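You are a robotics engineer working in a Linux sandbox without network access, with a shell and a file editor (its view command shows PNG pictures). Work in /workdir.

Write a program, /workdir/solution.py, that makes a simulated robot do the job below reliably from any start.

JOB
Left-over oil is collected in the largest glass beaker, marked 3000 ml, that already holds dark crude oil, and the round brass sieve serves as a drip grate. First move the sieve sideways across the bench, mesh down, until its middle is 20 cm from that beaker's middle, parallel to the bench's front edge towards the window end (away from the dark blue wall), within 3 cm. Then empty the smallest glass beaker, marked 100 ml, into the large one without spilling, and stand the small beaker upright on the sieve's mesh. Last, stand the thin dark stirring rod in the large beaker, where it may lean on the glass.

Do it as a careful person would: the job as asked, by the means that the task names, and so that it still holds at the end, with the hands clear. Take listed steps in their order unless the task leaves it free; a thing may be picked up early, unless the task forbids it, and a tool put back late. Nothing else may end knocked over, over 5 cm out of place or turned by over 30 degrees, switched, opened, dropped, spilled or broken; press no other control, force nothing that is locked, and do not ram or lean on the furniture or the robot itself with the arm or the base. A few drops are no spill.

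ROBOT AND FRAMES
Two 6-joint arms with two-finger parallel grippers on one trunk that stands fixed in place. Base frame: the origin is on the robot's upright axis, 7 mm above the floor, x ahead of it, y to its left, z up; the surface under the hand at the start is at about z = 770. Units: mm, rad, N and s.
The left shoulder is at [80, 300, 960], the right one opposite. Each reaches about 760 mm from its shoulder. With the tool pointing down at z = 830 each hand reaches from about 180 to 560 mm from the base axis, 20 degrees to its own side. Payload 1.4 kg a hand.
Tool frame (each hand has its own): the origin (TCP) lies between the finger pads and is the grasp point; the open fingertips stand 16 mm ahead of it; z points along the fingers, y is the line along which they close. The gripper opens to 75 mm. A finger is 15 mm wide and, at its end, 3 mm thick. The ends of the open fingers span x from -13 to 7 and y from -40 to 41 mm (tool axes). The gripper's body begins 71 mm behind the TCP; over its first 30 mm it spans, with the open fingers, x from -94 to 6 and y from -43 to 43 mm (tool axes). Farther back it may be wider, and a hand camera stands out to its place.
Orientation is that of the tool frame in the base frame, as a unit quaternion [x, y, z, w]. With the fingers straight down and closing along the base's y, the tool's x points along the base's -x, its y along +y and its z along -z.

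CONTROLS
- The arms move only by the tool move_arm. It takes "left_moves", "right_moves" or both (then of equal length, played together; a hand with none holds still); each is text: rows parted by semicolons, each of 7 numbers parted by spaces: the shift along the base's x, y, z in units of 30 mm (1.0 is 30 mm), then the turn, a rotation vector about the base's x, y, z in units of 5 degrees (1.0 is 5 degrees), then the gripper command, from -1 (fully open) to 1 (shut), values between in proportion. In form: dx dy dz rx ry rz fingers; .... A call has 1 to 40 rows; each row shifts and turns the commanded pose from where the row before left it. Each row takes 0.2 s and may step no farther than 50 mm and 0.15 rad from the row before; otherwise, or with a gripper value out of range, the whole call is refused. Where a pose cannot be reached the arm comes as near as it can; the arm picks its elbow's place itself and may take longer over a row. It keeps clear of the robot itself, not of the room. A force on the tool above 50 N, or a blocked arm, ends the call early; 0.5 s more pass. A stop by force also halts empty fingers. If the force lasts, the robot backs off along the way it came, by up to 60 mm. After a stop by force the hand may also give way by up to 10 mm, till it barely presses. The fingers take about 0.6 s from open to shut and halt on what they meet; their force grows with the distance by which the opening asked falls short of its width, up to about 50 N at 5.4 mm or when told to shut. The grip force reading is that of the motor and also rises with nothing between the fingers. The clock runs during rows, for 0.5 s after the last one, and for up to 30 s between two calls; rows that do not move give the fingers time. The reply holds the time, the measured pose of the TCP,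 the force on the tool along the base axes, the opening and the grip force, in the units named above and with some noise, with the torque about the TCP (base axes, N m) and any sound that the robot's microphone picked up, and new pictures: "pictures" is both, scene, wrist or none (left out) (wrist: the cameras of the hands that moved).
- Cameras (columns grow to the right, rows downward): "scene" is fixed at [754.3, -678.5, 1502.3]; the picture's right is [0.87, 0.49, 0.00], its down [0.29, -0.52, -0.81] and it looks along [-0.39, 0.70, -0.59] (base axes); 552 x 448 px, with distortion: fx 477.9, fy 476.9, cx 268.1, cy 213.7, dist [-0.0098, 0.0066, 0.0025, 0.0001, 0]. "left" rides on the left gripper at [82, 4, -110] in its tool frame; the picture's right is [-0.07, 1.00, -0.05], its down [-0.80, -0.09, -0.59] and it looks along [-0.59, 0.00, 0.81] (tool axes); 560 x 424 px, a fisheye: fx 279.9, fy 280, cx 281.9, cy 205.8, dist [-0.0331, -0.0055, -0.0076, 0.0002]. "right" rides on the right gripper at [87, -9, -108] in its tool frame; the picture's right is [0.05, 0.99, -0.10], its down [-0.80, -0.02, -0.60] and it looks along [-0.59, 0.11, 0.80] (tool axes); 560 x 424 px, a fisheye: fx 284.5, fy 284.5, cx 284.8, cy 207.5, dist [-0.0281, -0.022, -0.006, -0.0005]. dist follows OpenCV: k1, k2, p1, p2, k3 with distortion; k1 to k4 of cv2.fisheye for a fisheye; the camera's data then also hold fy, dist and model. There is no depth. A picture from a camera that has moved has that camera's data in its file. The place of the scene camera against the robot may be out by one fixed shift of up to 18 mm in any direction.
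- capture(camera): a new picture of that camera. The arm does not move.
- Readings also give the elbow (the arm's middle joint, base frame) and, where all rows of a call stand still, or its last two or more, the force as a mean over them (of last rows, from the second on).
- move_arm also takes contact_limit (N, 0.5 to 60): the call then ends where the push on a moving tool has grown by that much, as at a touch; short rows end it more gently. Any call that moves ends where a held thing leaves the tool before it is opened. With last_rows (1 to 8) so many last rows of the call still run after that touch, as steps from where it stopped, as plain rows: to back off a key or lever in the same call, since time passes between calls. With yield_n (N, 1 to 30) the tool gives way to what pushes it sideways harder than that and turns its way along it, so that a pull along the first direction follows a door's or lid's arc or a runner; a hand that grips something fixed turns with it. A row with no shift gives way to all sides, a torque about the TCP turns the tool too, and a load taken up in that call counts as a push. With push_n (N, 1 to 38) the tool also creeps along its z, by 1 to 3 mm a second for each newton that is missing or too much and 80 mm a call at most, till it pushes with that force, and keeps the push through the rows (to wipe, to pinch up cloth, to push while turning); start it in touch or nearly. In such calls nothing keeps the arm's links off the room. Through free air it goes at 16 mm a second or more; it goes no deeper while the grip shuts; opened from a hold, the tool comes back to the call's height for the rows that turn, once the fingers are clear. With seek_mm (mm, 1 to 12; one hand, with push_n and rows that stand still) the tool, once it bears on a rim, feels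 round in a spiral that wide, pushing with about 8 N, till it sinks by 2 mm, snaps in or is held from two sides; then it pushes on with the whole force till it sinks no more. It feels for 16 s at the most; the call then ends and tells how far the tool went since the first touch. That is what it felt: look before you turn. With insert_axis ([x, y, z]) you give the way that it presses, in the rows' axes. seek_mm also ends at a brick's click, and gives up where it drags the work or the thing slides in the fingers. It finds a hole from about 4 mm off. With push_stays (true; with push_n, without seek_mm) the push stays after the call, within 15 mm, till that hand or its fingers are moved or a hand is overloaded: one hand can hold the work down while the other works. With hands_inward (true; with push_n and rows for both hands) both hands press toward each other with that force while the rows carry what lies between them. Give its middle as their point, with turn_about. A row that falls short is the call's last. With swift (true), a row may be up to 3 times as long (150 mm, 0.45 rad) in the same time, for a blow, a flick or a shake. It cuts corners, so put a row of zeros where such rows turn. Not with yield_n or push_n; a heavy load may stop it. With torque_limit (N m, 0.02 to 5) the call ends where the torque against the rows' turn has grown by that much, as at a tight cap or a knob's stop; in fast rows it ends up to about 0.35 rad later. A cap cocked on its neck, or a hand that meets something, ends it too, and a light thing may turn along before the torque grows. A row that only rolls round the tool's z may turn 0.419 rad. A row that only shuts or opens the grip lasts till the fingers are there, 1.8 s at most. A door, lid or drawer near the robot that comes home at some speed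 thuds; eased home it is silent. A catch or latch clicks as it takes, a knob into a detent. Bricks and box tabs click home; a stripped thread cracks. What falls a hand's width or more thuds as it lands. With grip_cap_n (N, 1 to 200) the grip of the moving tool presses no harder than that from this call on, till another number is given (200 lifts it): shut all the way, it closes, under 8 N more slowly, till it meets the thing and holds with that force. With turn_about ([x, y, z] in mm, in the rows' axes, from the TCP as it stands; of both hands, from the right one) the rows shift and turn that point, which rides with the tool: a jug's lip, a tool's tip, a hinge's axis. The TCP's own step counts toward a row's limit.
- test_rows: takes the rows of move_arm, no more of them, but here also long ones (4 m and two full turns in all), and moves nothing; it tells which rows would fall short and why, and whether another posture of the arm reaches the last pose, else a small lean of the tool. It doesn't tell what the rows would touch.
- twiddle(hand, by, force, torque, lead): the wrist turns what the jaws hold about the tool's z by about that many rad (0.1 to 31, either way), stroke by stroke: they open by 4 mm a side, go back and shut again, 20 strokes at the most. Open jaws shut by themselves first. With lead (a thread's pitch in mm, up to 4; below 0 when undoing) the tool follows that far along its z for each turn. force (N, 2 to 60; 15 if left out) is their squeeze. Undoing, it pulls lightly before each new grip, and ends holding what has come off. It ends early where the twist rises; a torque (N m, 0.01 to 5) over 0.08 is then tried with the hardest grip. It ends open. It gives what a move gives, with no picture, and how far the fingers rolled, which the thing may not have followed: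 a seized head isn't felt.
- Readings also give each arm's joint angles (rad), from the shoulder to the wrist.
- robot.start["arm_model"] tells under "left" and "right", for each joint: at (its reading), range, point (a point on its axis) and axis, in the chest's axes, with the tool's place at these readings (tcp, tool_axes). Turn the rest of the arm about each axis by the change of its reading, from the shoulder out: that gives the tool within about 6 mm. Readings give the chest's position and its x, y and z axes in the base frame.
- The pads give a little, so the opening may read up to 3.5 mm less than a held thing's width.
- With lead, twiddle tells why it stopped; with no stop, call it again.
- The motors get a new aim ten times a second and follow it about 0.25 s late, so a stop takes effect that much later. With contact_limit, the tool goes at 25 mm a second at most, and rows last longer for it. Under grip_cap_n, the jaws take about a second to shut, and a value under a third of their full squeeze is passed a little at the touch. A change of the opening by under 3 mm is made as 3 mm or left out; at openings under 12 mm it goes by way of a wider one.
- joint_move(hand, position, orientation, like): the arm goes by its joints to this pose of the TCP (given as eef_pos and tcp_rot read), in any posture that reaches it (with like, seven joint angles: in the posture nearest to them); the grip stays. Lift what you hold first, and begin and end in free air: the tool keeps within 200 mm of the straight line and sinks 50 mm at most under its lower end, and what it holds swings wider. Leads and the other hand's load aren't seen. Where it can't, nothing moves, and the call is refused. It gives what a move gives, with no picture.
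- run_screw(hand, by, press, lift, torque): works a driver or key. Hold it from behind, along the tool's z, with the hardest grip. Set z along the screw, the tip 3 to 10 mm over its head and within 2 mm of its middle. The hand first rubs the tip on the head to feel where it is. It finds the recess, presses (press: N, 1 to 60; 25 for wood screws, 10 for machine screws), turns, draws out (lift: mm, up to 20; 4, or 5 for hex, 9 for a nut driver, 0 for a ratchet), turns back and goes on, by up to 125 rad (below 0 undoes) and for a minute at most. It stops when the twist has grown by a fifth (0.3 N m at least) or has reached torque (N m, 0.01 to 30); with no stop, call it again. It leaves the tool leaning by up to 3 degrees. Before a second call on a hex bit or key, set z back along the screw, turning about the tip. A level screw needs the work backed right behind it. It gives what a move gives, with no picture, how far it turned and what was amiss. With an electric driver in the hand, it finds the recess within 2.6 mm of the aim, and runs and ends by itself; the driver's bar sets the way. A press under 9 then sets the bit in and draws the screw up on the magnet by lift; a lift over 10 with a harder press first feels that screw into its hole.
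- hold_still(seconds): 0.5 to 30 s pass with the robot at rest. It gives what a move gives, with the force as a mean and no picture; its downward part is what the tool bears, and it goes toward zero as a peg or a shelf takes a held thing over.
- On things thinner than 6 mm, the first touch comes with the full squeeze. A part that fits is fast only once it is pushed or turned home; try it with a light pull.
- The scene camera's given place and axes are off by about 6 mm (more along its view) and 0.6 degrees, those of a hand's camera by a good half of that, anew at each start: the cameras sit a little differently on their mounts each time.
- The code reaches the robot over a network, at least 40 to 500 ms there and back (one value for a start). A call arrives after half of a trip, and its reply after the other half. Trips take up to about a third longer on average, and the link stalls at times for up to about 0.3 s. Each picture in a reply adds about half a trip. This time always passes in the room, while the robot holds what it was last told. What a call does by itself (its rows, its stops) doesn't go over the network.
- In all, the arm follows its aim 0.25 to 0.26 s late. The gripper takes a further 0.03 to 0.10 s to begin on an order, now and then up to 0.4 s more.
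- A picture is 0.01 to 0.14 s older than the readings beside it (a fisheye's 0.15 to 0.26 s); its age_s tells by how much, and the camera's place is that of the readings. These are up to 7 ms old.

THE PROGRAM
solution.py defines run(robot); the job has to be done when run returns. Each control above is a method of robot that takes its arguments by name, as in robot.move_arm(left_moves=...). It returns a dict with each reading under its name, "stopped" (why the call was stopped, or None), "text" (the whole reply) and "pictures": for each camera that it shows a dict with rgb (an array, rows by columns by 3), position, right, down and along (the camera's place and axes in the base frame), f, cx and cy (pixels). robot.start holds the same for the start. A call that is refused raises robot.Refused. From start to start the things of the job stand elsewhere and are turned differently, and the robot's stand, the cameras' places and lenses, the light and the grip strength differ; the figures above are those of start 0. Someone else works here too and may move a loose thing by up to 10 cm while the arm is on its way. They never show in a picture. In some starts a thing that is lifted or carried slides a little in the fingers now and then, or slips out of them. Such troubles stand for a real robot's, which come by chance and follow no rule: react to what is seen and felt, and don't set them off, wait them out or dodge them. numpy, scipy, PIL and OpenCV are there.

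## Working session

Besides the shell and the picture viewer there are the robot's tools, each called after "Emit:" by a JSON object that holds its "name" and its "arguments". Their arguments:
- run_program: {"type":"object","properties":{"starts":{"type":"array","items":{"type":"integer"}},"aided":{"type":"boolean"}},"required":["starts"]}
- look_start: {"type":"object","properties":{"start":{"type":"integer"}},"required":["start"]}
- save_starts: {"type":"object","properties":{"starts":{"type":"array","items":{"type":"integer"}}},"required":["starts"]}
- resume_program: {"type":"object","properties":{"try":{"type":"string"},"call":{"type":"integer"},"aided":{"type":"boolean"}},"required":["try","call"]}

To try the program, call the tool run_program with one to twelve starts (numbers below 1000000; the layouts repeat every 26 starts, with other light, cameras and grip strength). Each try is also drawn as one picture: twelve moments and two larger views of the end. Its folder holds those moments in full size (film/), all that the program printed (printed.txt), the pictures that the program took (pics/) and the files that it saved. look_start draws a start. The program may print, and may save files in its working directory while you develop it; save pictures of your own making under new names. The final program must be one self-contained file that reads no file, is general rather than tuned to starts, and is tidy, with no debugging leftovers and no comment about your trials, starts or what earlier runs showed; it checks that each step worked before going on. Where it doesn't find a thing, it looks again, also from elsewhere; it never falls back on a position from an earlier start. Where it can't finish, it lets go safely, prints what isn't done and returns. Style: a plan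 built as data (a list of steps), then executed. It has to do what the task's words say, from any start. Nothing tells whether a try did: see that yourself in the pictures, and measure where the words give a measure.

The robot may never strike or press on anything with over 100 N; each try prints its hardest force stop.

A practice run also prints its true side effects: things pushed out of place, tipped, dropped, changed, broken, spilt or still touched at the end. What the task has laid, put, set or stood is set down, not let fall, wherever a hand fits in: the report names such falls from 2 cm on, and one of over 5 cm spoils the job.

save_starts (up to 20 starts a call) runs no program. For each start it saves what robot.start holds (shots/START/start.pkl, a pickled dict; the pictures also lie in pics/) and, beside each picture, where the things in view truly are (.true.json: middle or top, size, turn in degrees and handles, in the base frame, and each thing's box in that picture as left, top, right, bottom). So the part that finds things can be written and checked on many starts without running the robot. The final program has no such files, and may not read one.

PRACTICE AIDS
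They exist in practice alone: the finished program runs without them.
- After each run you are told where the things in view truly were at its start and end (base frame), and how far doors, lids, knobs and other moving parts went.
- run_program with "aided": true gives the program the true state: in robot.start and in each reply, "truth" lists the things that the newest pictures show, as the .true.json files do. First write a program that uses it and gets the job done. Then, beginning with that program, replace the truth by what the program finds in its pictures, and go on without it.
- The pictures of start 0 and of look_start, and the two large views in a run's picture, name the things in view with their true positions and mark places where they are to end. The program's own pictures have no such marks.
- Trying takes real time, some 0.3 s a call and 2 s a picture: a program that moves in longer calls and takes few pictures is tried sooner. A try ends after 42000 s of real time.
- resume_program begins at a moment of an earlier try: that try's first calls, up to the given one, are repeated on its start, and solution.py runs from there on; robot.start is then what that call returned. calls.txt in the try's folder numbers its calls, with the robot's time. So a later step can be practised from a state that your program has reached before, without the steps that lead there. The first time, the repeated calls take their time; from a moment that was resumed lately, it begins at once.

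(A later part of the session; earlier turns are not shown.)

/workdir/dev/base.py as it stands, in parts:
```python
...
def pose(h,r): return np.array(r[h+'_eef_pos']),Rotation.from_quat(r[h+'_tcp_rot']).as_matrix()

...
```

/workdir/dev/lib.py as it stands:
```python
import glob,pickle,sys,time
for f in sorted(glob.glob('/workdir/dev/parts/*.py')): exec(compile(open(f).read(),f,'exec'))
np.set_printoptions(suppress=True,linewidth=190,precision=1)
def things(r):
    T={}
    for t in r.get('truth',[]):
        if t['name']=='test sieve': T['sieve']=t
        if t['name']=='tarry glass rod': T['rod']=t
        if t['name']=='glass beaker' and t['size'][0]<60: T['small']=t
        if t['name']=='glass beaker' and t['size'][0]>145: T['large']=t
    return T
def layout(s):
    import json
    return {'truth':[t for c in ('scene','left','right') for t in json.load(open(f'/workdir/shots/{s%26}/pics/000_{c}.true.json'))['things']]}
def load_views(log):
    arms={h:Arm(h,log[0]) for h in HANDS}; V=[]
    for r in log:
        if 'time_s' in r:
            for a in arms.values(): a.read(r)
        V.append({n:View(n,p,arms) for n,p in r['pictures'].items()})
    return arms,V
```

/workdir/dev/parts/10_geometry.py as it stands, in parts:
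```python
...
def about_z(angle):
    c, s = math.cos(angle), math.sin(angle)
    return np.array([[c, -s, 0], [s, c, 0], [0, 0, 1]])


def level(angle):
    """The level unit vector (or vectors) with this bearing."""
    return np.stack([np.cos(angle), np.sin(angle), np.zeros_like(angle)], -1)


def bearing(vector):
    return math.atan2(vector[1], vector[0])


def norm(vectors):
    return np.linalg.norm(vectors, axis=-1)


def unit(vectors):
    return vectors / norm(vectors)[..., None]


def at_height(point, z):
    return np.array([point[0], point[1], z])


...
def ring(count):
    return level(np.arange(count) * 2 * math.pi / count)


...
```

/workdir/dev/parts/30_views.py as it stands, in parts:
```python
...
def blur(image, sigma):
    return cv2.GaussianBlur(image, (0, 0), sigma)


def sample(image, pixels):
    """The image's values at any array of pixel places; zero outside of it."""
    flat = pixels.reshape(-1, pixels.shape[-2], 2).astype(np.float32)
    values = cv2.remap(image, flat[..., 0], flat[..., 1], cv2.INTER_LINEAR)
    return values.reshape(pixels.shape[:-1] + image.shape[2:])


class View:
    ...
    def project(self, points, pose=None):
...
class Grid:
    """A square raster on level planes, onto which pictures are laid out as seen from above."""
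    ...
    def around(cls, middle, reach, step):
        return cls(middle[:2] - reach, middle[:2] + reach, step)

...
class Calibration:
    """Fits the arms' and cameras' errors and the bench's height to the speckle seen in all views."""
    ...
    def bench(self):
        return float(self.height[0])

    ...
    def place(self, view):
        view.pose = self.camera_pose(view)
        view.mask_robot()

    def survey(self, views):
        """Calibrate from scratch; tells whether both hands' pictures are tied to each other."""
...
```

Emit:
{"name": "run_program", "arguments": {"starts": [26,27,2,4,5,33,36,12,17,18,24,25], "aided": true}}

```text
start 26: the program ran to its end; ended at 19 s after 5 calls; force stops 0; side effects: none; picture: runs/007_start26/film.png
truly, at the start (base frame, mm): test sieve middle [387.0, -76.0, 791.0], turned -96.0 degrees; long bench filter stretch top [481.0, 119.0, 770.0], turned -96.0 degrees; glass beaker middle [451.0, -320.0, 804.0], turned -180.0 degrees; glass beaker middle [537.0, -184.0, 869.0], turned -36.0 degrees; tarry glass rod middle [344.0, -257.0, 773.0], turned -96.0 degrees; chemical jar middle [386.0, -443.0, 830.0], turned 113.0 degrees; sample bottle middle [618.0, 463.0, 820.0], turned -167.0 degrees; glass beaker middle [814.0, 383.0, 877.0], turned -76.0 degrees; separating funnel stopcock middle [783.0, 386.0, 1046.0], turned to 0.0 degrees (shut 0.0, open 90.0); glass beaker middle [802.0, 170.0, 855.0], turned -126.0 degrees
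truly, at the end (base frame, mm): test sieve middle [387.0, -76.0, 791.0], turned -96.0 degrees; long bench filter stretch top [481.0, 119.0, 770.0], turned -96.0 degrees; glass beaker middle [451.0, -320.0, 804.0], turned -180.0 degrees; glass beaker middle [537.0, -184.0, 869.0], turned -36.0 degrees; tarry glass rod middle [344.0, -257.0, 773.0], turned -96.0 degrees; filter funnel middle [787.0, -80.0, 1124.0], turned -96.0 degrees; filter funnel middle [797.0, 172.0, 1096.0], turned -96.0 degrees; chemical jar middle [386.0, -443.0, 830.0], turned 113.0 degrees
truly, parts that move: separating funnel stopcock turns from 0 (shut) to 90 (open) degrees: 0 at the start, 0 to 0 on the way, 0 at the end

start 27: the program ran to its end; ended at 20 s after 5 calls; force stops 0; side effects: none; picture: runs/007_start27/film.png
truly, at the start (base frame, mm): test sieve middle [435.0, -6.0, 851.0], turned -78.0 degrees; glass beaker middle [555.0, -244.0, 865.0], turned -119.0 degrees; glass beaker middle [606.0, -72.0, 933.0], turned -24.0 degrees; tarry glass rod middle [422.0, -191.0, 832.0], turned -84.0 degrees; sample bottle middle [575.0, -418.0, 882.0], turned -75.0 degrees; sample bottle middle [501.0, 583.0, 882.0], turned -34.0 degrees; glass beaker middle [797.0, 355.0, 919.0], turned -114.0 degrees; middle filter stand middle [815.0, 357.0, 1168.0], turned -84.0 degrees; big oil bottle middle [657.0, -606.0, 1026.0], turned -88.0 degrees
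truly, at the end (base frame, mm): test sieve middle [435.0, -6.0, 851.0], turned -78.0 degrees; long bench filter stretch top [478.0, 228.0, 828.0], turned -84.0 degrees; glass beaker middle [555.0, -244.0, 865.0], turned -119.0 degrees; glass beaker middle [606.0, -72.0, 933.0], turned -24.0 degrees; tarry glass rod middle [422.0, -191.0, 832.0], turned -84.0 degrees; sample bottle middle [575.0, -418.0, 882.0], turned -75.0 degrees

start 2: the program ran to its end; ended at 19 s after 5 calls; force stops 0; side effects: none; picture: runs/007_start2/film.png
truly, at the start (base frame, mm): test sieve middle [393.0, -71.0, 847.0], turned -95.0 degrees; long bench filter stretch top [490.0, 142.0, 824.0], turned -97.0 degrees; glass beaker middle [464.0, -330.0, 861.0], turned 112.0 degrees; glass beaker middle [544.0, -177.0, 929.0], turned -37.0 degrees; tarry glass rod middle [339.0, -250.0, 827.0], turned -97.0 degrees; wash bottle middle [374.0, -504.0, 930.0], turned 124.0 degrees; sample bottle middle [667.0, -321.0, 878.0], turned 154.0 degrees; big oil bottle middle [482.0, -688.0, 1020.0], turned -93.0 degrees; glass beaker middle [827.0, 191.0, 914.0], turned -127.0 degrees
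truly, at the end (base frame, mm): test sieve middle [393.0, -71.0, 847.0], turned -95.0 degrees; long bench filter stretch top [490.0, 142.0, 824.0], turned -97.0 degrees; glass beaker middle [464.0, -330.0, 861.0], turned 112.0 degrees; glass beaker middle [544.0, -177.0, 929.0], turned -37.0 degrees; tarry glass rod middle [339.0, -250.0, 827.0], turned -97.0 degrees; sample bottle middle [667.0, -321.0, 878.0], turned 154.0 degrees; wash bottle middle [374.0, -504.0, 930.0], turned 124.0 degrees; filter funnel middle [822.0, 194.0, 1167.0], turned -97.0 degrees; filter funnel middle [808.0, -71.0, 1196.0], turned -97.0 degrees

start 4: the program ran to its end; ended at 20 s after 5 calls; force stops 0; side effects: none; picture: runs/007_start4/film.png
truly, at the start (base frame, mm): test sieve middle [426.0, -79.0, 848.0], turned -91.0 degrees; long bench filter stretch top [509.0, 147.0, 825.0], turned -92.0 degrees; glass beaker middle [513.0, -326.0, 862.0], turned -71.0 degrees; glass beaker middle [593.0, -168.0, 930.0], turned -32.0 degrees; tarry glass rod middle [394.0, -260.0, 828.0], turned -92.0 degrees; reagent bottle middle [483.0, 529.0, 920.0], turned -99.0 degrees
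truly, at the end (base frame, mm): test sieve middle [426.0, -79.0, 848.0], turned -91.0 degrees; long bench filter stretch top [509.0, 147.0, 825.0], turned -92.0 degrees; glass beaker middle [513.0, -326.0, 862.0], turned -71.0 degrees; glass beaker middle [593.0, -168.0, 930.0], turned -32.0 degrees; tarry glass rod middle [394.0, -260.0, 828.0], turned -92.0 degrees

start 5: the program ran to its end; ended at 19 s after 5 calls; force stops 0; side effects: none; picture: runs/007_start5/film.png
truly, at the start (base frame, mm): test sieve middle [388.0, -19.0, 829.0], turned -80.0 degrees; long bench filter stretch top [438.0, 204.0, 806.0], turned -85.0 degrees; glass beaker middle [507.0, -267.0, 843.0], turned 26.0 degrees; glass beaker middle [558.0, -95.0, 910.0], turned -25.0 degrees; tarry glass rod middle [374.0, -210.0, 810.0], turned -85.0 degrees; reagent bottle middle [595.0, -431.0, 899.0], turned 162.0 degrees; wash bottle middle [369.0, 544.0, 912.0], turned 78.0 degrees; reagent bottle cap middle [595.0, -431.0, 986.0], turned 162.0 degrees; glass beaker middle [757.0, 323.0, 896.0], turned -115.0 degrees; middle filter stand middle [775.0, 325.0, 1143.0], turned -85.0 degrees; glass beaker middle [725.0, 544.0, 919.0], turned -65.0 degrees; big oil bottle middle [593.0, -629.0, 1002.0], turned -79.0 degrees
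truly, at the end (base frame, mm): test sieve middle [388.0, -19.0, 829.0], turned -80.0 degrees; long bench filter stretch top [438.0, 204.0, 806.0], turned -85.0 degrees; glass beaker middle [507.0, -267.0, 843.0], turned 26.0 degrees; glass beaker middle [558.0, -95.0, 910.0], turned -25.0 degrees; tarry glass rod middle [374.0, -210.0, 810.0], turned -85.0 degrees; reagent bottle cap middle [595.0, -431.0, 986.0], turned 162.0 degrees; filter funnel middle [751.0, 324.0, 1148.0], turned -85.0 degrees; reagent bottle middle [595.0, -431.0, 899.0], turned 162.0 degrees; filter funnel middle [793.0, 63.0, 1177.0], turned -85.0 degrees

start 33: the program ran to its end; ended at 19 s after 5 calls; force stops 0; side effects: none; picture: runs/007_start33/film.png
truly, at the start (base frame, mm): test sieve middle [533.0, 88.0, 808.0], turned -83.0 degrees; long bench filter stretch top [581.0, 301.0, 786.0], turned -83.0 degrees; glass beaker middle [677.0, -141.0, 822.0], turned 112.0 degrees; glass beaker middle [705.0, 15.0, 887.0], turned -23.0 degrees; tarry glass rod middle [531.0, -100.0, 790.0], turned -83.0 degrees; foam tray middle [711.0, -356.0, 613.0], turned -77.0 degrees; big oil bottle middle [756.0, -481.0, 975.0], turned -81.0 degrees
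truly, at the end (base frame, mm): test sieve middle [533.0, 88.0, 808.0], turned -83.0 degrees; long bench filter stretch top [581.0, 301.0, 786.0], turned -83.0 degrees; glass beaker middle [677.0, -141.0, 822.0], turned 112.0 degrees; glass beaker middle [705.0, 15.0, 887.0], turned -23.0 degrees; tarry glass rod middle [531.0, -100.0, 790.0], turned -83.0 degrees

start 36: the program ran to its end; ended at 18 s after 5 calls; force stops 0; side effects: none; picture: runs/007_start36/film.png
truly, at the start (base frame, mm): test sieve middle [539.0, 130.0, 810.0], turned -52.0 degrees; long bench filter stretch top [468.0, 337.0, 787.0], turned -52.0 degrees; glass beaker middle [775.0, -6.0, 823.0], turned 116.0 degrees; glass beaker middle [724.0, 158.0, 888.0], turned 8.0 degrees; tarry glass rod middle [636.0, -31.0, 791.0], turned -52.0 degrees; reagent bottle middle [267.0, 582.0, 878.0], turned -110.0 degrees; glass beaker middle [663.0, 602.0, 874.0], turned -82.0 degrees; middle filter stand middle [677.0, 612.0, 1113.0], turned -52.0 degrees
truly, at the end (base frame, mm): test sieve middle [539.0, 130.0, 810.0], turned -52.0 degrees; long bench filter stretch top [468.0, 337.0, 787.0], turned -52.0 degrees; glass beaker middle [775.0, -6.0, 823.0], turned 116.0 degrees; glass beaker middle [724.0, 158.0, 888.0], turned 8.0 degrees; tarry glass rod middle [636.0, -31.0, 791.0], turned -52.0 degrees

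start 12: the program ran to its end; ended at 18 s after 5 calls; force stops 0; side effects: none; picture: runs/007_start12/film.png
truly, at the start (base frame, mm): test sieve middle [385.0, -73.0, 795.0], turned -95.0 degrees; long bench filter stretch top [476.0, 124.0, 773.0], turned -95.0 degrees; glass beaker middle [452.0, -324.0, 808.0], turned 154.0 degrees; glass beaker middle [538.0, -179.0, 873.0], turned -35.0 degrees; tarry glass rod middle [345.0, -255.0, 776.0], turned -95.0 degrees; sample bottle middle [568.0, 473.0, 824.0], turned 116.0 degrees; sample bottle middle [691.0, -362.0, 824.0], turned -56.0 degrees; glass beaker middle [797.0, 181.0, 859.0], turned -125.0 degrees; glass beaker middle [805.0, 394.0, 881.0], turned -75.0 degrees; big oil bottle middle [481.0, -690.0, 960.0], turned -92.0 degrees; separating funnel stopcock middle [773.0, 397.0, 1050.0], turned to 0.0 degrees (shut 0.0, open 90.0); hose stand first clamp screw middle [219.0, 696.0, 824.0], turned to -0.0 degrees (shut 0.0, open 360.0); middle filter stand middle [814.0, 179.0, 1096.0], turned -95.0 degrees
truly, at the end (base frame, mm): test sieve middle [385.0, -73.0, 795.0], turned -95.0 degrees; long bench filter stretch top [476.0, 124.0, 773.0], turned -95.0 degrees; glass beaker middle [452.0, -324.0, 808.0], turned 154.0 degrees; glass beaker middle [538.0, -179.0, 873.0], turned -35.0 degrees; tarry glass rod middle [345.0, -255.0, 776.0], turned -95.0 degrees; filter funnel middle [792.0, 183.0, 1100.0], turned -95.0 degrees; filter funnel middle [786.0, -70.0, 1128.0], turned -95.0 degrees; sample bottle middle [691.0, -362.0, 824.0], turned -56.0 degrees; separating funnel stopcock middle [773.0, 397.0, 1050.0], turned to 0.0 degrees (shut 0.0, open 90.0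)
truly, parts that move: separating funnel stopcock turns from 0 (shut) to 90 (open) degrees: 0 at the start, 0 to 0 on the way, 0 at the end; hose stand first clamp screw turns from 0 (shut) to 360 (open) degrees: -0 at the start, -0 to -0 on the way, -0 at the end

start 17: the program ran to its end; ended at 19 s after 5 calls; force stops 0; side effects: none; picture: runs/007_start17/film.png
truly, at the start (base frame, mm): test sieve middle [379.0, 1.0, 818.0], turned -89.0 degrees; long bench filter stretch top [462.0, 199.0, 796.0], turned -93.0 degrees; glass beaker middle [454.0, -263.0, 832.0], turned -65.0 degrees; glass beaker middle [536.0, -110.0, 898.0], turned -33.0 degrees; tarry glass rod middle [340.0, -195.0, 799.0], turned -93.0 degrees; reagent bottle middle [475.0, -430.0, 888.0], turned 6.0 degrees; reagent bottle middle [378.0, 570.0, 888.0], turned 71.0 degrees; big oil bottle middle [495.0, -636.0, 988.0], turned -99.0 degrees; glass beaker middle [789.0, 269.0, 884.0], turned -123.0 degrees; middle filter stand middle [807.0, 268.0, 1127.0], turned -93.0 degrees; glass beaker middle [790.0, 489.0, 907.0], turned -73.0 degrees
truly, at the end (base frame, mm): test sieve middle [379.0, 1.0, 818.0], turned -89.0 degrees; long bench filter stretch top [462.0, 199.0, 796.0], turned -93.0 degrees; glass beaker middle [454.0, -263.0, 832.0], turned -65.0 degrees; glass beaker middle [536.0, -110.0, 898.0], turned -33.0 degrees; tarry glass rod middle [340.0, -195.0, 799.0], turned -93.0 degrees; reagent bottle middle [475.0, -430.0, 888.0], turned 6.0 degrees; filter funnel middle [784.0, 271.0, 1132.0], turned -93.0 degrees; filter funnel middle [787.0, 11.0, 1160.0], turned -93.0 degrees

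start 18: the program ran to its end; ended at 21 s after 5 calls; force stops 0; side effects: none; picture: runs/007_start18/film.png
truly, at the start (base frame, mm): test sieve middle [392.0, 57.0, 827.0], turned -90.0 degrees; long bench filter stretch top [442.0, 270.0, 804.0], turned -84.0 degrees; glass beaker middle [534.0, -186.0, 840.0], turned -130.0 degrees; glass beaker middle [562.0, -25.0, 906.0], turned -24.0 degrees; tarry glass rod middle [381.0, -138.0, 807.0], turned -84.0 degrees; sample bottle middle [709.0, -288.0, 856.0], turned 90.0 degrees; big oil bottle middle [606.0, -550.0, 996.0], turned -90.0 degrees; glass beaker middle [755.0, 388.0, 892.0], turned -114.0 degrees; middle filter stand middle [773.0, 390.0, 1136.0], turned -84.0 degrees; glass beaker middle [795.0, 132.0, 880.0], turned -114.0 degrees; glass beaker middle [722.0, 605.0, 915.0], turned -64.0 degrees
truly, at the end (base frame, mm): test sieve middle [392.0, 57.0, 827.0], turned -90.0 degrees; long bench filter stretch top [442.0, 270.0, 804.0], turned -84.0 degrees; glass beaker middle [534.0, -186.0, 840.0], turned -130.0 degrees; glass beaker middle [562.0, -25.0, 906.0], turned -24.0 degrees; tarry glass rod middle [381.0, -138.0, 807.0], turned -84.0 degrees; filter funnel middle [792.0, 132.0, 1169.0], turned -84.0 degrees; sample bottle middle [709.0, -288.0, 856.0], turned 90.0 degrees; filter funnel middle [749.0, 389.0, 1140.0], turned -84.0 degrees; glass beaker middle [795.0, 132.0, 880.0], turned -114.0 degrees
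truly, parts that move: separating funnel stopcock turns from 0 (shut) to 90 (open) degrees: 0 at the start, 0 to 0 on the way, 0 at the end

start 24: the program ran to its end; ended at 21 s after 5 calls; force stops 0; side effects: none; picture: runs/007_start24/film.png
truly, at the start (base frame, mm): test sieve middle [571.0, -31.0, 808.0], turned -95.0 degrees; long bench filter stretch top [660.0, 166.0, 786.0], turned -95.0 degrees; glass beaker middle [667.0, -289.0, 821.0], turned -174.0 degrees; glass beaker middle [724.0, -136.0, 886.0], turned -35.0 degrees; tarry glass rod middle [532.0, -213.0, 789.0], turned -95.0 degrees; specimen jar middle [583.0, 512.0, 849.0], turned -136.0 degrees; foam tray middle [650.0, -492.0, 595.0], turned -89.0 degrees
truly, at the end (base frame, mm): test sieve middle [571.0, -31.0, 808.0], turned -95.0 degrees; long bench filter stretch top [660.0, 166.0, 786.0], turned -95.0 degrees; glass beaker middle [667.0, -289.0, 821.0], turned -174.0 degrees; glass beaker middle [724.0, -136.0, 886.0], turned -35.0 degrees; tarry glass rod middle [532.0, -213.0, 789.0], turned -95.0 degrees

start 25: the program ran to its end; ended at 18 s after 5 calls; force stops 0; side effects: none; picture: runs/007_start25/film.png
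truly, at the start (base frame, mm): test sieve middle [551.0, -7.0, 806.0], turned -94.0 degrees; long bench filter stretch top [639.0, 191.0, 784.0], turned -94.0 degrees; glass beaker middle [615.0, -256.0, 819.0], turned 108.0 degrees; glass beaker middle [704.0, -111.0, 884.0], turned -34.0 degrees; tarry glass rod middle [514.0, -190.0, 787.0], turned -94.0 degrees; chemical jar middle [640.0, -461.0, 845.0], turned 94.0 degrees; foam tray middle [638.0, -474.0, 607.0], turned -88.0 degrees; big oil bottle middle [649.0, -621.0, 971.0], turned -97.0 degrees
truly, at the end (base frame, mm): test sieve middle [551.0, -7.0, 806.0], turned -94.0 degrees; long bench filter stretch top [639.0, 191.0, 784.0], turned -94.0 degrees; glass beaker middle [615.0, -256.0, 819.0], turned 108.0 degrees; glass beaker middle [704.0, -111.0, 884.0], turned -34.0 degrees; tarry glass rod middle [514.0, -190.0, 787.0], turned -94.0 degrees
```

```bash
cd /workdir
cat > dev/parts/40_finding.py <<'E'
# ---------------------------------------------------------------------------- finding things

Round = namedtuple("Round", "top radius")
Edge = namedtuple("Edge", "inward offset")


class Rod(namedtuple("Rod", "near far")):
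    """The two ends of the rod's axis."""

    @property
    def middle(self):
        return (self.near + self.far) / 2

    @property
    def length(self):
        return norm(self.far - self.near)

    @property
    def along(self):
        return unit(self.far - self.near)


# Ranges in which the radius and the height of each round thing are sought.
SIZES = {"sieve": ((65, 82), (40, 50)), "large": ((70, 87), (180, 230)), "small": ((23, 29), (63, 81))}
ROD_RADIUS, ROD_LENGTHS = 3.4, (170, 230)
FLOOR_HEIGHT = 6.5
LEAST_SCORE = 0.3


def brass(view):
    """For each pixel, how much its colour is that of brass, from 0 to 1."""
    logs = np.log(blur(view.rgb, 0.6) + 4)
    logs -= logs.mean(2, keepdims=True)
    red, green, blue = np.moveaxis(logs - np.median(logs[view.clear > 0], 0), -1, 0)
    yellow = (red + green) / 2 - blue
    orange = (red - green) / np.maximum(yellow, 0.1)
    return np.clip((yellow - 0.2) / 0.4, 0, 1) * np.clip((0.6 - orange) / 0.2, 0, 1)


def gleam(view, distance):
    """For each pixel, how much it stands out as a bright line as wide as a glass rim that far off."""
    width = max(0.7, 1.1 * view.focal[0] / distance)
    return np.tanh((blur(view.light, width) - blur(view.light, 2.5 * width)) / 0.07)


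def seen_mean(views, values, points, least=0.3):
    """The mean of values(view) over the points that the views show; it fades if they show few."""
    weights = [sample(view.clear, view.project(points)) for view in views]
    total = sum((values(view) * weight).sum() for view, weight in zip(views, weights))
    return total / (np.sum(weights) + least * len(points))


def climb(score, guess, steps):
    """The nearby arguments at which the score is highest."""
    corners = guess + np.vstack([np.zeros(len(guess)), np.diag(steps)])
    options = {"initial_simplex": corners, "xatol": 0.05, "fatol": 1e-4, "maxfev": 400}
    return minimize(lambda x: -score(x), guess, method="Nelder-Mead", options=options).x


def circle_kernel(radius, step):
    size = int(radius / step) + 3
    rows, columns = np.ogrid[-size:size + 1, -size:size + 1]
    kernel = np.maximum(0, 1 - abs(np.hypot(rows, columns) - radius / step))
    return (kernel / kernel.sum()).astype(np.float32)


def best_circle(views, images, grid, heights, radii, halo=0):
    """The level circle along which the images are highest (and, with a halo, low around it)."""
    best = (-1, None)
    for z in heights:
        pixels = [grid.pixels(view, z) for view in views]
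        total = sum(sample(images[view] * view.clear, at) for view, at in zip(views, pixels))
        seen = sum(sample(view.clear, at) for view, at in zip(views, pixels))

        def mean_around(radius):
            kernel = circle_kernel(radius, grid.step)
            sums = [cv2.filter2D(a, -1, kernel, borderType=cv2.BORDER_CONSTANT) for a in (total, seen)]
            return sums[0] / (sums[1] + 0.3 * len(views))

        for radius in radii:
            score = mean_around(radius)
            if halo:
                score -= (mean_around(radius + halo) + mean_around(10)) / 3
            cell = np.unravel_index(np.argmax(score), score.shape)
            if score[cell] > best[0]:
                best = (score[cell], Round(at_height(grid.xy[cell], z), radius))
    return best[1]


def find_round(name, views, bench, grid, known=None):
    """The sieve or a beaker within the grid and how well it shows; a known one keeps its size."""
    circle = ring(72)
    radii, heights = SIZES[name]
    radii = [known.radius] if known else np.arange(*radii, 2.0)
    heights = [known.top[2]] if known else bench + np.arange(*heights, 5.0 if name == "sieve" else 2.5)
    if name == "sieve":
        images = {view: brass(view) for view in views}
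        rough = best_circle(views, images, grid, heights, radii, halo=45)
    else:
        middle = at_height(grid.xy.mean((0, 1)), heights[0])
        images = {view: gleam(view, norm(view.pose.p - middle)) for view in views}
        rough = best_circle(views, images, grid, heights, radii)
        images = {view: gleam(view, norm(view.pose.p - rough.top)) for view in views}

    def outline(view, top, radius):
        """Brass ends at the rim's far half and at the foot's near half."""
        far = circle @ (top - view.pose.p) > -radius
        middles = np.where(far[:, None], top, at_height(top, bench))
        pixels = view.project(middles + radius * circle)
        outward = 1.5 * unit(view.project(middles + (radius + 1) * circle) - pixels)
        return sample(images[view], pixels - outward) - sample(images[view], pixels + outward)

    def shape(x):
        return Round(at_height(x, known.top[2]), known.radius) if known else Round(x[:3], x[3])

    def score(x):
        top, radius = shape(x)
        rim = top + radius * circle
        if name == "sieve":
            return seen_mean(views, lambda view: outline(view, top, radius), rim)
        return seen_mean(views, lambda view: sample(images[view], view.project(rim)), rim)

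    guess = np.r_[rough.top, rough.radius][:2 if known else 4]
    if name == "sieve":
        spread = [np.arange(-18, 19, 3)] * 2 + [[0], np.arange(0, 13, 3)]
        guess = max((guess + shift for shift in itertools.product(*spread[:len(guess)])), key=score)
    best = climb(score, guess, np.full(len(guess), 1.5))
    return shape(best), score(best)


def laid_out_light(views, grid, z):
    """The mean of the pictures' brightness on a level plane, each less its slow changes."""
    total, count = 0, 0.2
    for view in views:
        pixels = grid.pixels(view, z)
        light, seen = sample(view.light, pixels), sample(view.clear, pixels)
        slow = blur(light * seen, 15) / (blur(seen, 15) + 1e-3)
        total, count = total + seen * np.clip(light - slow, -0.6, 0.6), count + seen
    return total / count


def best_line(image, grid, angles, length, response):
    """The middle and direction of the stretch along which the averaged image responds most."""
    size, best = image.shape[0], (-np.inf, None, None)
    centre = np.full(2, (size - 1) / 2)
    for angle in angles:
        axes = about_z(angle)[:2, :2]
        warp = np.c_[axes[::-1, ::-1], (centre - axes @ centre)[::-1]]
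        turned = cv2.warpAffine(image, warp, (size, size), flags=cv2.INTER_LINEAR | cv2.WARP_INVERSE_MAP)
        score = cv2.blur(response(cv2.blur(turned, (1, 9))), (1, int(length / grid.step)))
        cell = np.unravel_index(np.argmax(score), score.shape)
        if score[cell] > best[0]:
            best = (score[cell], grid.low + grid.step * (centre + axes @ (cell - centre)), level(angle))
    return best[1:]


def find_edge(views, bench, landmark):
    """The bench's front edge, between the robot and a thing that stands on the bench."""
    grid = Grid.around(landmark - 200 * level(bearing(landmark)), 400, 2.0)

    def brighter_beyond(image):
        return np.clip(np.roll(image, 2, 1) - np.roll(image, -2, 1), -0.3, 0.3)

    image = laid_out_light([view for view in views if view.arm], grid, bench)
    middle, along = best_line(image, grid, np.arange(25, 155, 0.5) * DEG, 600, brighter_beyond)
    inward = np.cross(along, UP)
    return Edge(inward, middle @ inward[:2])


def across(view, points, along, offset):
    """The pixels of points on a rod's axis, and of those so far to either side as the view sees it."""
    aside = offset * unit(np.cross(along, points - view.pose.p))
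    return view.project(np.array([points, points + aside, points - aside]))


def rod_score(views, near, far):
    """How clearly a dark rod shows between two points."""
    points = np.linspace(near, far, 60)

    def darkness(view):
        inner = sample(view.light, across(view, points, far - near, 0.6 * ROD_RADIUS)).mean(0)
        outer = sample(view.light, across(view, points, far - near, 1.8 * ROD_RADIUS))[1:].min(0)
        return np.tanh((outer - inner) / 0.5)

    return seen_mean(views, darkness, points)


def rod_ends(views, middle, along):
    """How far the rod's own colour goes on, backward and forward from a point on it."""
    steps = np.arange(-170, 171.0)
    points = middle + steps[:, None] * along
    evidence = np.zeros(len(steps))
    for view in views:
        pixels = across(view, points, along, 2.2 * ROD_RADIUS)
        colours, seen = np.log(sample(view.rgb, pixels) + 8), sample(view.clear, pixels[0])
        body = (abs(steps) < 60) & (seen > 0.5)
        if body.sum() > 30:
            off = colours - np.median(colours[0, body], 0)
            grey = off.mean(-1)
            alike = np.exp(-(grey / 0.4) ** 2 - (norm(off - grey[..., None]) / 0.2) ** 2)
            own = alike[0] - alike[1:].mean(0)
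            sharpness = view.focal[0] / norm(points - view.pose.p)
            evidence += seen * sharpness * (own - 0.4 * (1 - alike[1:].mean(0)) - 0.02)
    zero = len(steps) // 2
    return -np.argmax(np.cumsum(evidence[zero::-1])), np.argmax(np.cumsum(evidence[zero:]))


def find_rod(views, bench, grid):
    """The rod as it lies on the bench, and how well it shows."""
    z = bench + ROD_RADIUS

    def darker_than_sides(image):
        return np.clip(np.minimum(np.roll(image, 4, 1), np.roll(image, -4, 1)) - image, -0.5, 0.5)

    middle, along = best_line(laid_out_light(views, grid, z), grid, np.arange(-90, 90, 1.5) * DEG,
                              ROD_LENGTHS[0], darker_than_sides)
    aside = np.cross(UP, along)

    def ends(x):
        return [at_height(middle, z) + reach * along + shift * aside for reach, shift in zip((-70, 70), x)]

    core = Rod(*ends(climb(lambda x: rod_score(views, *ends(x)), np.zeros(2), np.full(2, 1.5))))
    rod = Rod(*sorted((core.middle + reach * core.along for reach in rod_ends(views, core.middle, core.along)),
                      key=lambda end: norm(end[:2])))
    return rod, rod_score(views, *core)


E
cat > dev/calib_cache.py <<'E'
import sys; sys.path.insert(0,'/workdir/dev')
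from lib import *
import os
def calibrated(d):
    log=pickle.load(open(d+'/log.pkl','rb')); arms,V=load_views(log)
    views=[v for k in range(5) for v in V[k].values()]; c=Calibration(arms)
    if os.path.exists(d+'/cal.pkl'):
        e,c.scene_errors,c.height,pl=pickle.load(open(d+'/cal.pkl','rb'))
        for a,x in zip(arms.values(),e): a.errors=x
        for v,x in zip(views,pl): v.play=x; c.place(v)
    else:
        ok=c.survey(views); pickle.dump(([a.errors for a in arms.values()],c.scene_errors,c.height,[v.play for v in views]),open(d+'/cal.pkl','wb'))
        print(d,ok,len(c.ties),sum(len(t.first_rays) for t in c.ties if {t.first.name,t.second.name}==set(HANDS)),*[(a.expected[MOUNT_SHIFT],a.errors[MOUNT_SHIFT]-a.expected[MOUNT_SHIFT]) for a in arms.values()])
    return log,arms,V,views,c
if __name__=='__main__':
    for d in sys.argv[1:]: calibrated(d)
E
cat > dev/test_find.py <<'E'
from calib_cache import *
for d in sys.argv[1:]:
    log,arms,V,views,c=calibrated(d); T=things(log[0]); t=time.time(); s=f"{d[-8:]} z{c.bench-T['sieve']['foot_top_z'][0]:.1f}"
    F={}
    for n in ('sieve','large','small'):
        F[n],sc=find_round(n,views,c.bench,Grid((200,-560),(920,560),3.0 if n!='small' else 2.0)); k=T[n]
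        s+=f" {n} {F[n].top-[*k['centre'][:2],k['foot_top_z'][1]]} r{F[n].radius-k['size'][1]/2:.1f} {sc:.2f}"
    e=find_edge(views,c.bench,F['large'].top); r,sc=find_rod(views,c.bench,Grid.around(F['large'].top,450,2.0)); k=T['rod']; u=level((k['yaw']+90)*DEG)
    s+=f" edge {bearing(e.inward)/DEG-k['yaw']-90:.1f} {F['large'].top@e.inward-e.offset:.0f} rod {(r.near-(k['centre']-u*k['size'][2]/2))[:2]} {(r.far-(k['centre']+u*k['size'][2]/2))[:2]} {sc:.2f} over {e.offset-r.near@e.inward:.0f} t{time.time()-t:.0f}"
    print(s.replace('  ',' '))
E
export OMP_NUM_THREADS=1 OPENBLAS_NUM_THREADS=1; ls -d runs/007_* | xargs -P2 -n6 python3 dev/calib_cache.py | sed 's/array//g'; ls -d runs/007_* | xargs -P2 -n6 python3 dev/test_find.py
```

```text
runs/007_start12 True 55 2824 (([-0.3,  3. ,  0.5]), ([-1.4, -0.5, -0.4])) (([-1. ,  5.3, -2.7]), ([-1. ,  0.1,  0. ]))
runs/007_start17 True 52 2179 (([ 2.5, -0.7, -1.9]), ([-1. , -0.1, -0.2])) (([ 3.5, -3.5, -2.3]), ([-0.8,  0.3, -0.1]))
runs/007_start18 True 53 2401 (([ 5.7,  0.8, -4.5]), ([-1.1, -0.1, -0.2])) (([-0.1,  2.9,  1.1]), ([-1.2,  0.6, -0.2]))
runs/007_start2 True 52 1945 (([-2.6,  2.4, -0.9]), ([-0.7, -0.2, -0.3])) (([-4.3,  4.2,  0.7]), ([-1.4,  0.5, -0.3]))
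runs/007_start24 True 52 2167 (([ 5.2, -0.1, -6.2]), ([-1.3, -0.3, -0.3])) (([-0.1,  0. , -4.2]), ([-1. , -0. , -0.3]))
runs/007_start25 True 54 1811 (([ 0. , -0.1, -5.2]), ([-0.4,  0.1, -0.2])) (([-1.5,  1.9,  0.3]), ([-0.9,  0.1, -0.2]))
runs/007_start26 True 55 3445 (([2.4, 1.4, 7. ]), ([-0.6, -0.3, -0.2])) (([-0.8,  4.7, -2.8]), ([-0.7, -0.3, -0.3]))
runs/007_start27 True 52 1872 (([ 0.1,  0.7, -3.1]), ([-1.1, -0.7, -0.3])) (([ 0.3,  1. , -5.3]), ([-0.9,  0.1, -0.2]))
runs/007_start33 True 54 2085 (([ 3.2, -2.4, -0.2]), ([-1. , -0.1, -0.3])) (([-0.5,  2.5, -3.5]), ([-0.7,  0.3, -0.4]))
runs/007_start36 True 55 2060 (([-0.1, -1.1, -1.9]), ([-0.5, -0.2, -0.1])) (([ 0.5,  4.2, -3.8]), ([-1.2,  0.3, -0.4]))
runs/007_start4 True 54 2197 (([  1.9,   5.2, -11.7]), ([-0.8, -0.5, -0.1])) (([ 0. , -1.1, -3.3]), ([-0.7,  0.3, -0.1]))
runs/007_start5 True 52 2547 (([ 1.4, -1.4, -6. ]), ([-0.7, -0.3, -0.1])) (([-4.5,  1.4,  1.9]), ([-0.8, -0.2, -0.2]))
_start12 z1.4 sieve [ 0.4 -0.6 2.2] r-1.7 0.60 large [0.7 0.5 0.4] r-0.2 0.88 small [ 1. -0.2 0.3] r-0.3 0.76 edge 0.0 253 rod [ 0.6 -1.3] [ 1.5 -1.7] 0.53 over 31 t6
_start17 z0.9 sieve [ 1.4 -1.1 1.3] r-1.9 0.56 large [0.4 0.2 0.5] r-0.2 0.87 small [ 0.6 -0.4 -0.1] r0.0 0.89 edge -0.5 262 rod [ 23.3 -179.6] [-196. -344.] 0.26 over -5 t6
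_start18 z2.1 sieve [ 0.2 -1.1 2.7] r-1.7 0.62 large [-0.7 0.5 1. ] r-0.3 0.85 small [0.2 0.7 1.3] r-0.1 0.88 edge -1.0 260 rod [ 1.1 -0.8] [ 1.2 -1.5] 0.63 over 28 t6
7_start2 z1.7 sieve [ 0.8 -0.9 2.3] r-1.7 0.67 large [0.6 0.3 0.8] r-0.3 0.83 small [-0.2 0.2 0.9] r-0.2 0.86 edge 0.5 264 rod [ 0.3 -0.5] [ 1.3 -1.2] 0.61 over 34 t6
_start24 z1.2 sieve [ 0.2 -2.  1.1] r-1.9 0.68 large [-0.3 -0.5 0.8] r-0.2 0.68 small [ 0.3 -0.7 0.1] r-0.5 0.79 edge 0.0 259 rod [ 2.4 -2.8] [ 2.6 -1.1] 0.60 over 20 t6
_start25 z0.7 sieve [ 0.3 -0.9 0. ] r-2.0 0.71 large [0.4 1.3 0.8] r-0.1 0.70 small [ 0.  0.5 -0.3] r-0.3 0.84 edge 0.0 259 rod [ 1. -0.1] [ 2. -0.5] 0.53 over 22 t6
_start26 z0.6 sieve [-0.1 -0.5 1.6] r-1.5 0.63 large [-0.9 0.4 -0. ] r-0.1 0.91 small [-0.  0.4 0.5] r0.1 0.87 edge 0.0 251 rod [ 0.4 -0.5] [ 1.4 -0.6] 0.51 over 29 t6
_start27 z1.7 sieve [ 0.7 -0.3 2.3] r-1.9 0.68 large [-0.4 -0.  0.5] r-0.2 0.73 small [-0.7 -0.6 0.5] r0.1 0.89 edge -0.5 270 rod [-159.7  77.7] [-358.5 396.3] 0.22 over 179 t6
_start33 z1.7 sieve [-0.2 -0.6 1.2] r-1.9 0.65 large [-0.4 -0.2 0.7] r-0.2 0.71 small [-0.5 -1.1 0.2] r-0.1 0.85 edge 0.0 257 rod [0. 0.] [ 2.1 -0.8] 0.54 over 27 t6
_start36 z2.6 sieve [ 0.3 -0.2 2. ] r-1.8 0.72 large [-1.5 0.7 1.7] r-0.1 0.70 small [-1.3 0.  1.5] r-0.0 0.78 edge -37.5 562 rod [-0.5 -0.7] [1.2 2. ] 0.68 over -395 t6
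7_start4 z0.5 sieve [ 0.9 -0.8 1.6] r-1.8 0.63 large [0.4 0.1 0.7] r0.2 0.77 small [ 0.3 -0.9 -0.8] r0.1 0.81 edge 0.0 268 rod [-0.6 -1.9] [ 2.5 -0.6] 0.62 over 31 t6
7_start5 z1.9 sieve [0.2 0.7 2.9] r-2.0 0.65 large [-1.  0.6 0.4] r-0.6 0.87 small [-1.1 1.4 1.1] r-0.1 0.87 edge -1.0 268 rod [ 1.6 -1. ] [0.3 1.4] 0.56 over 22 t6
```

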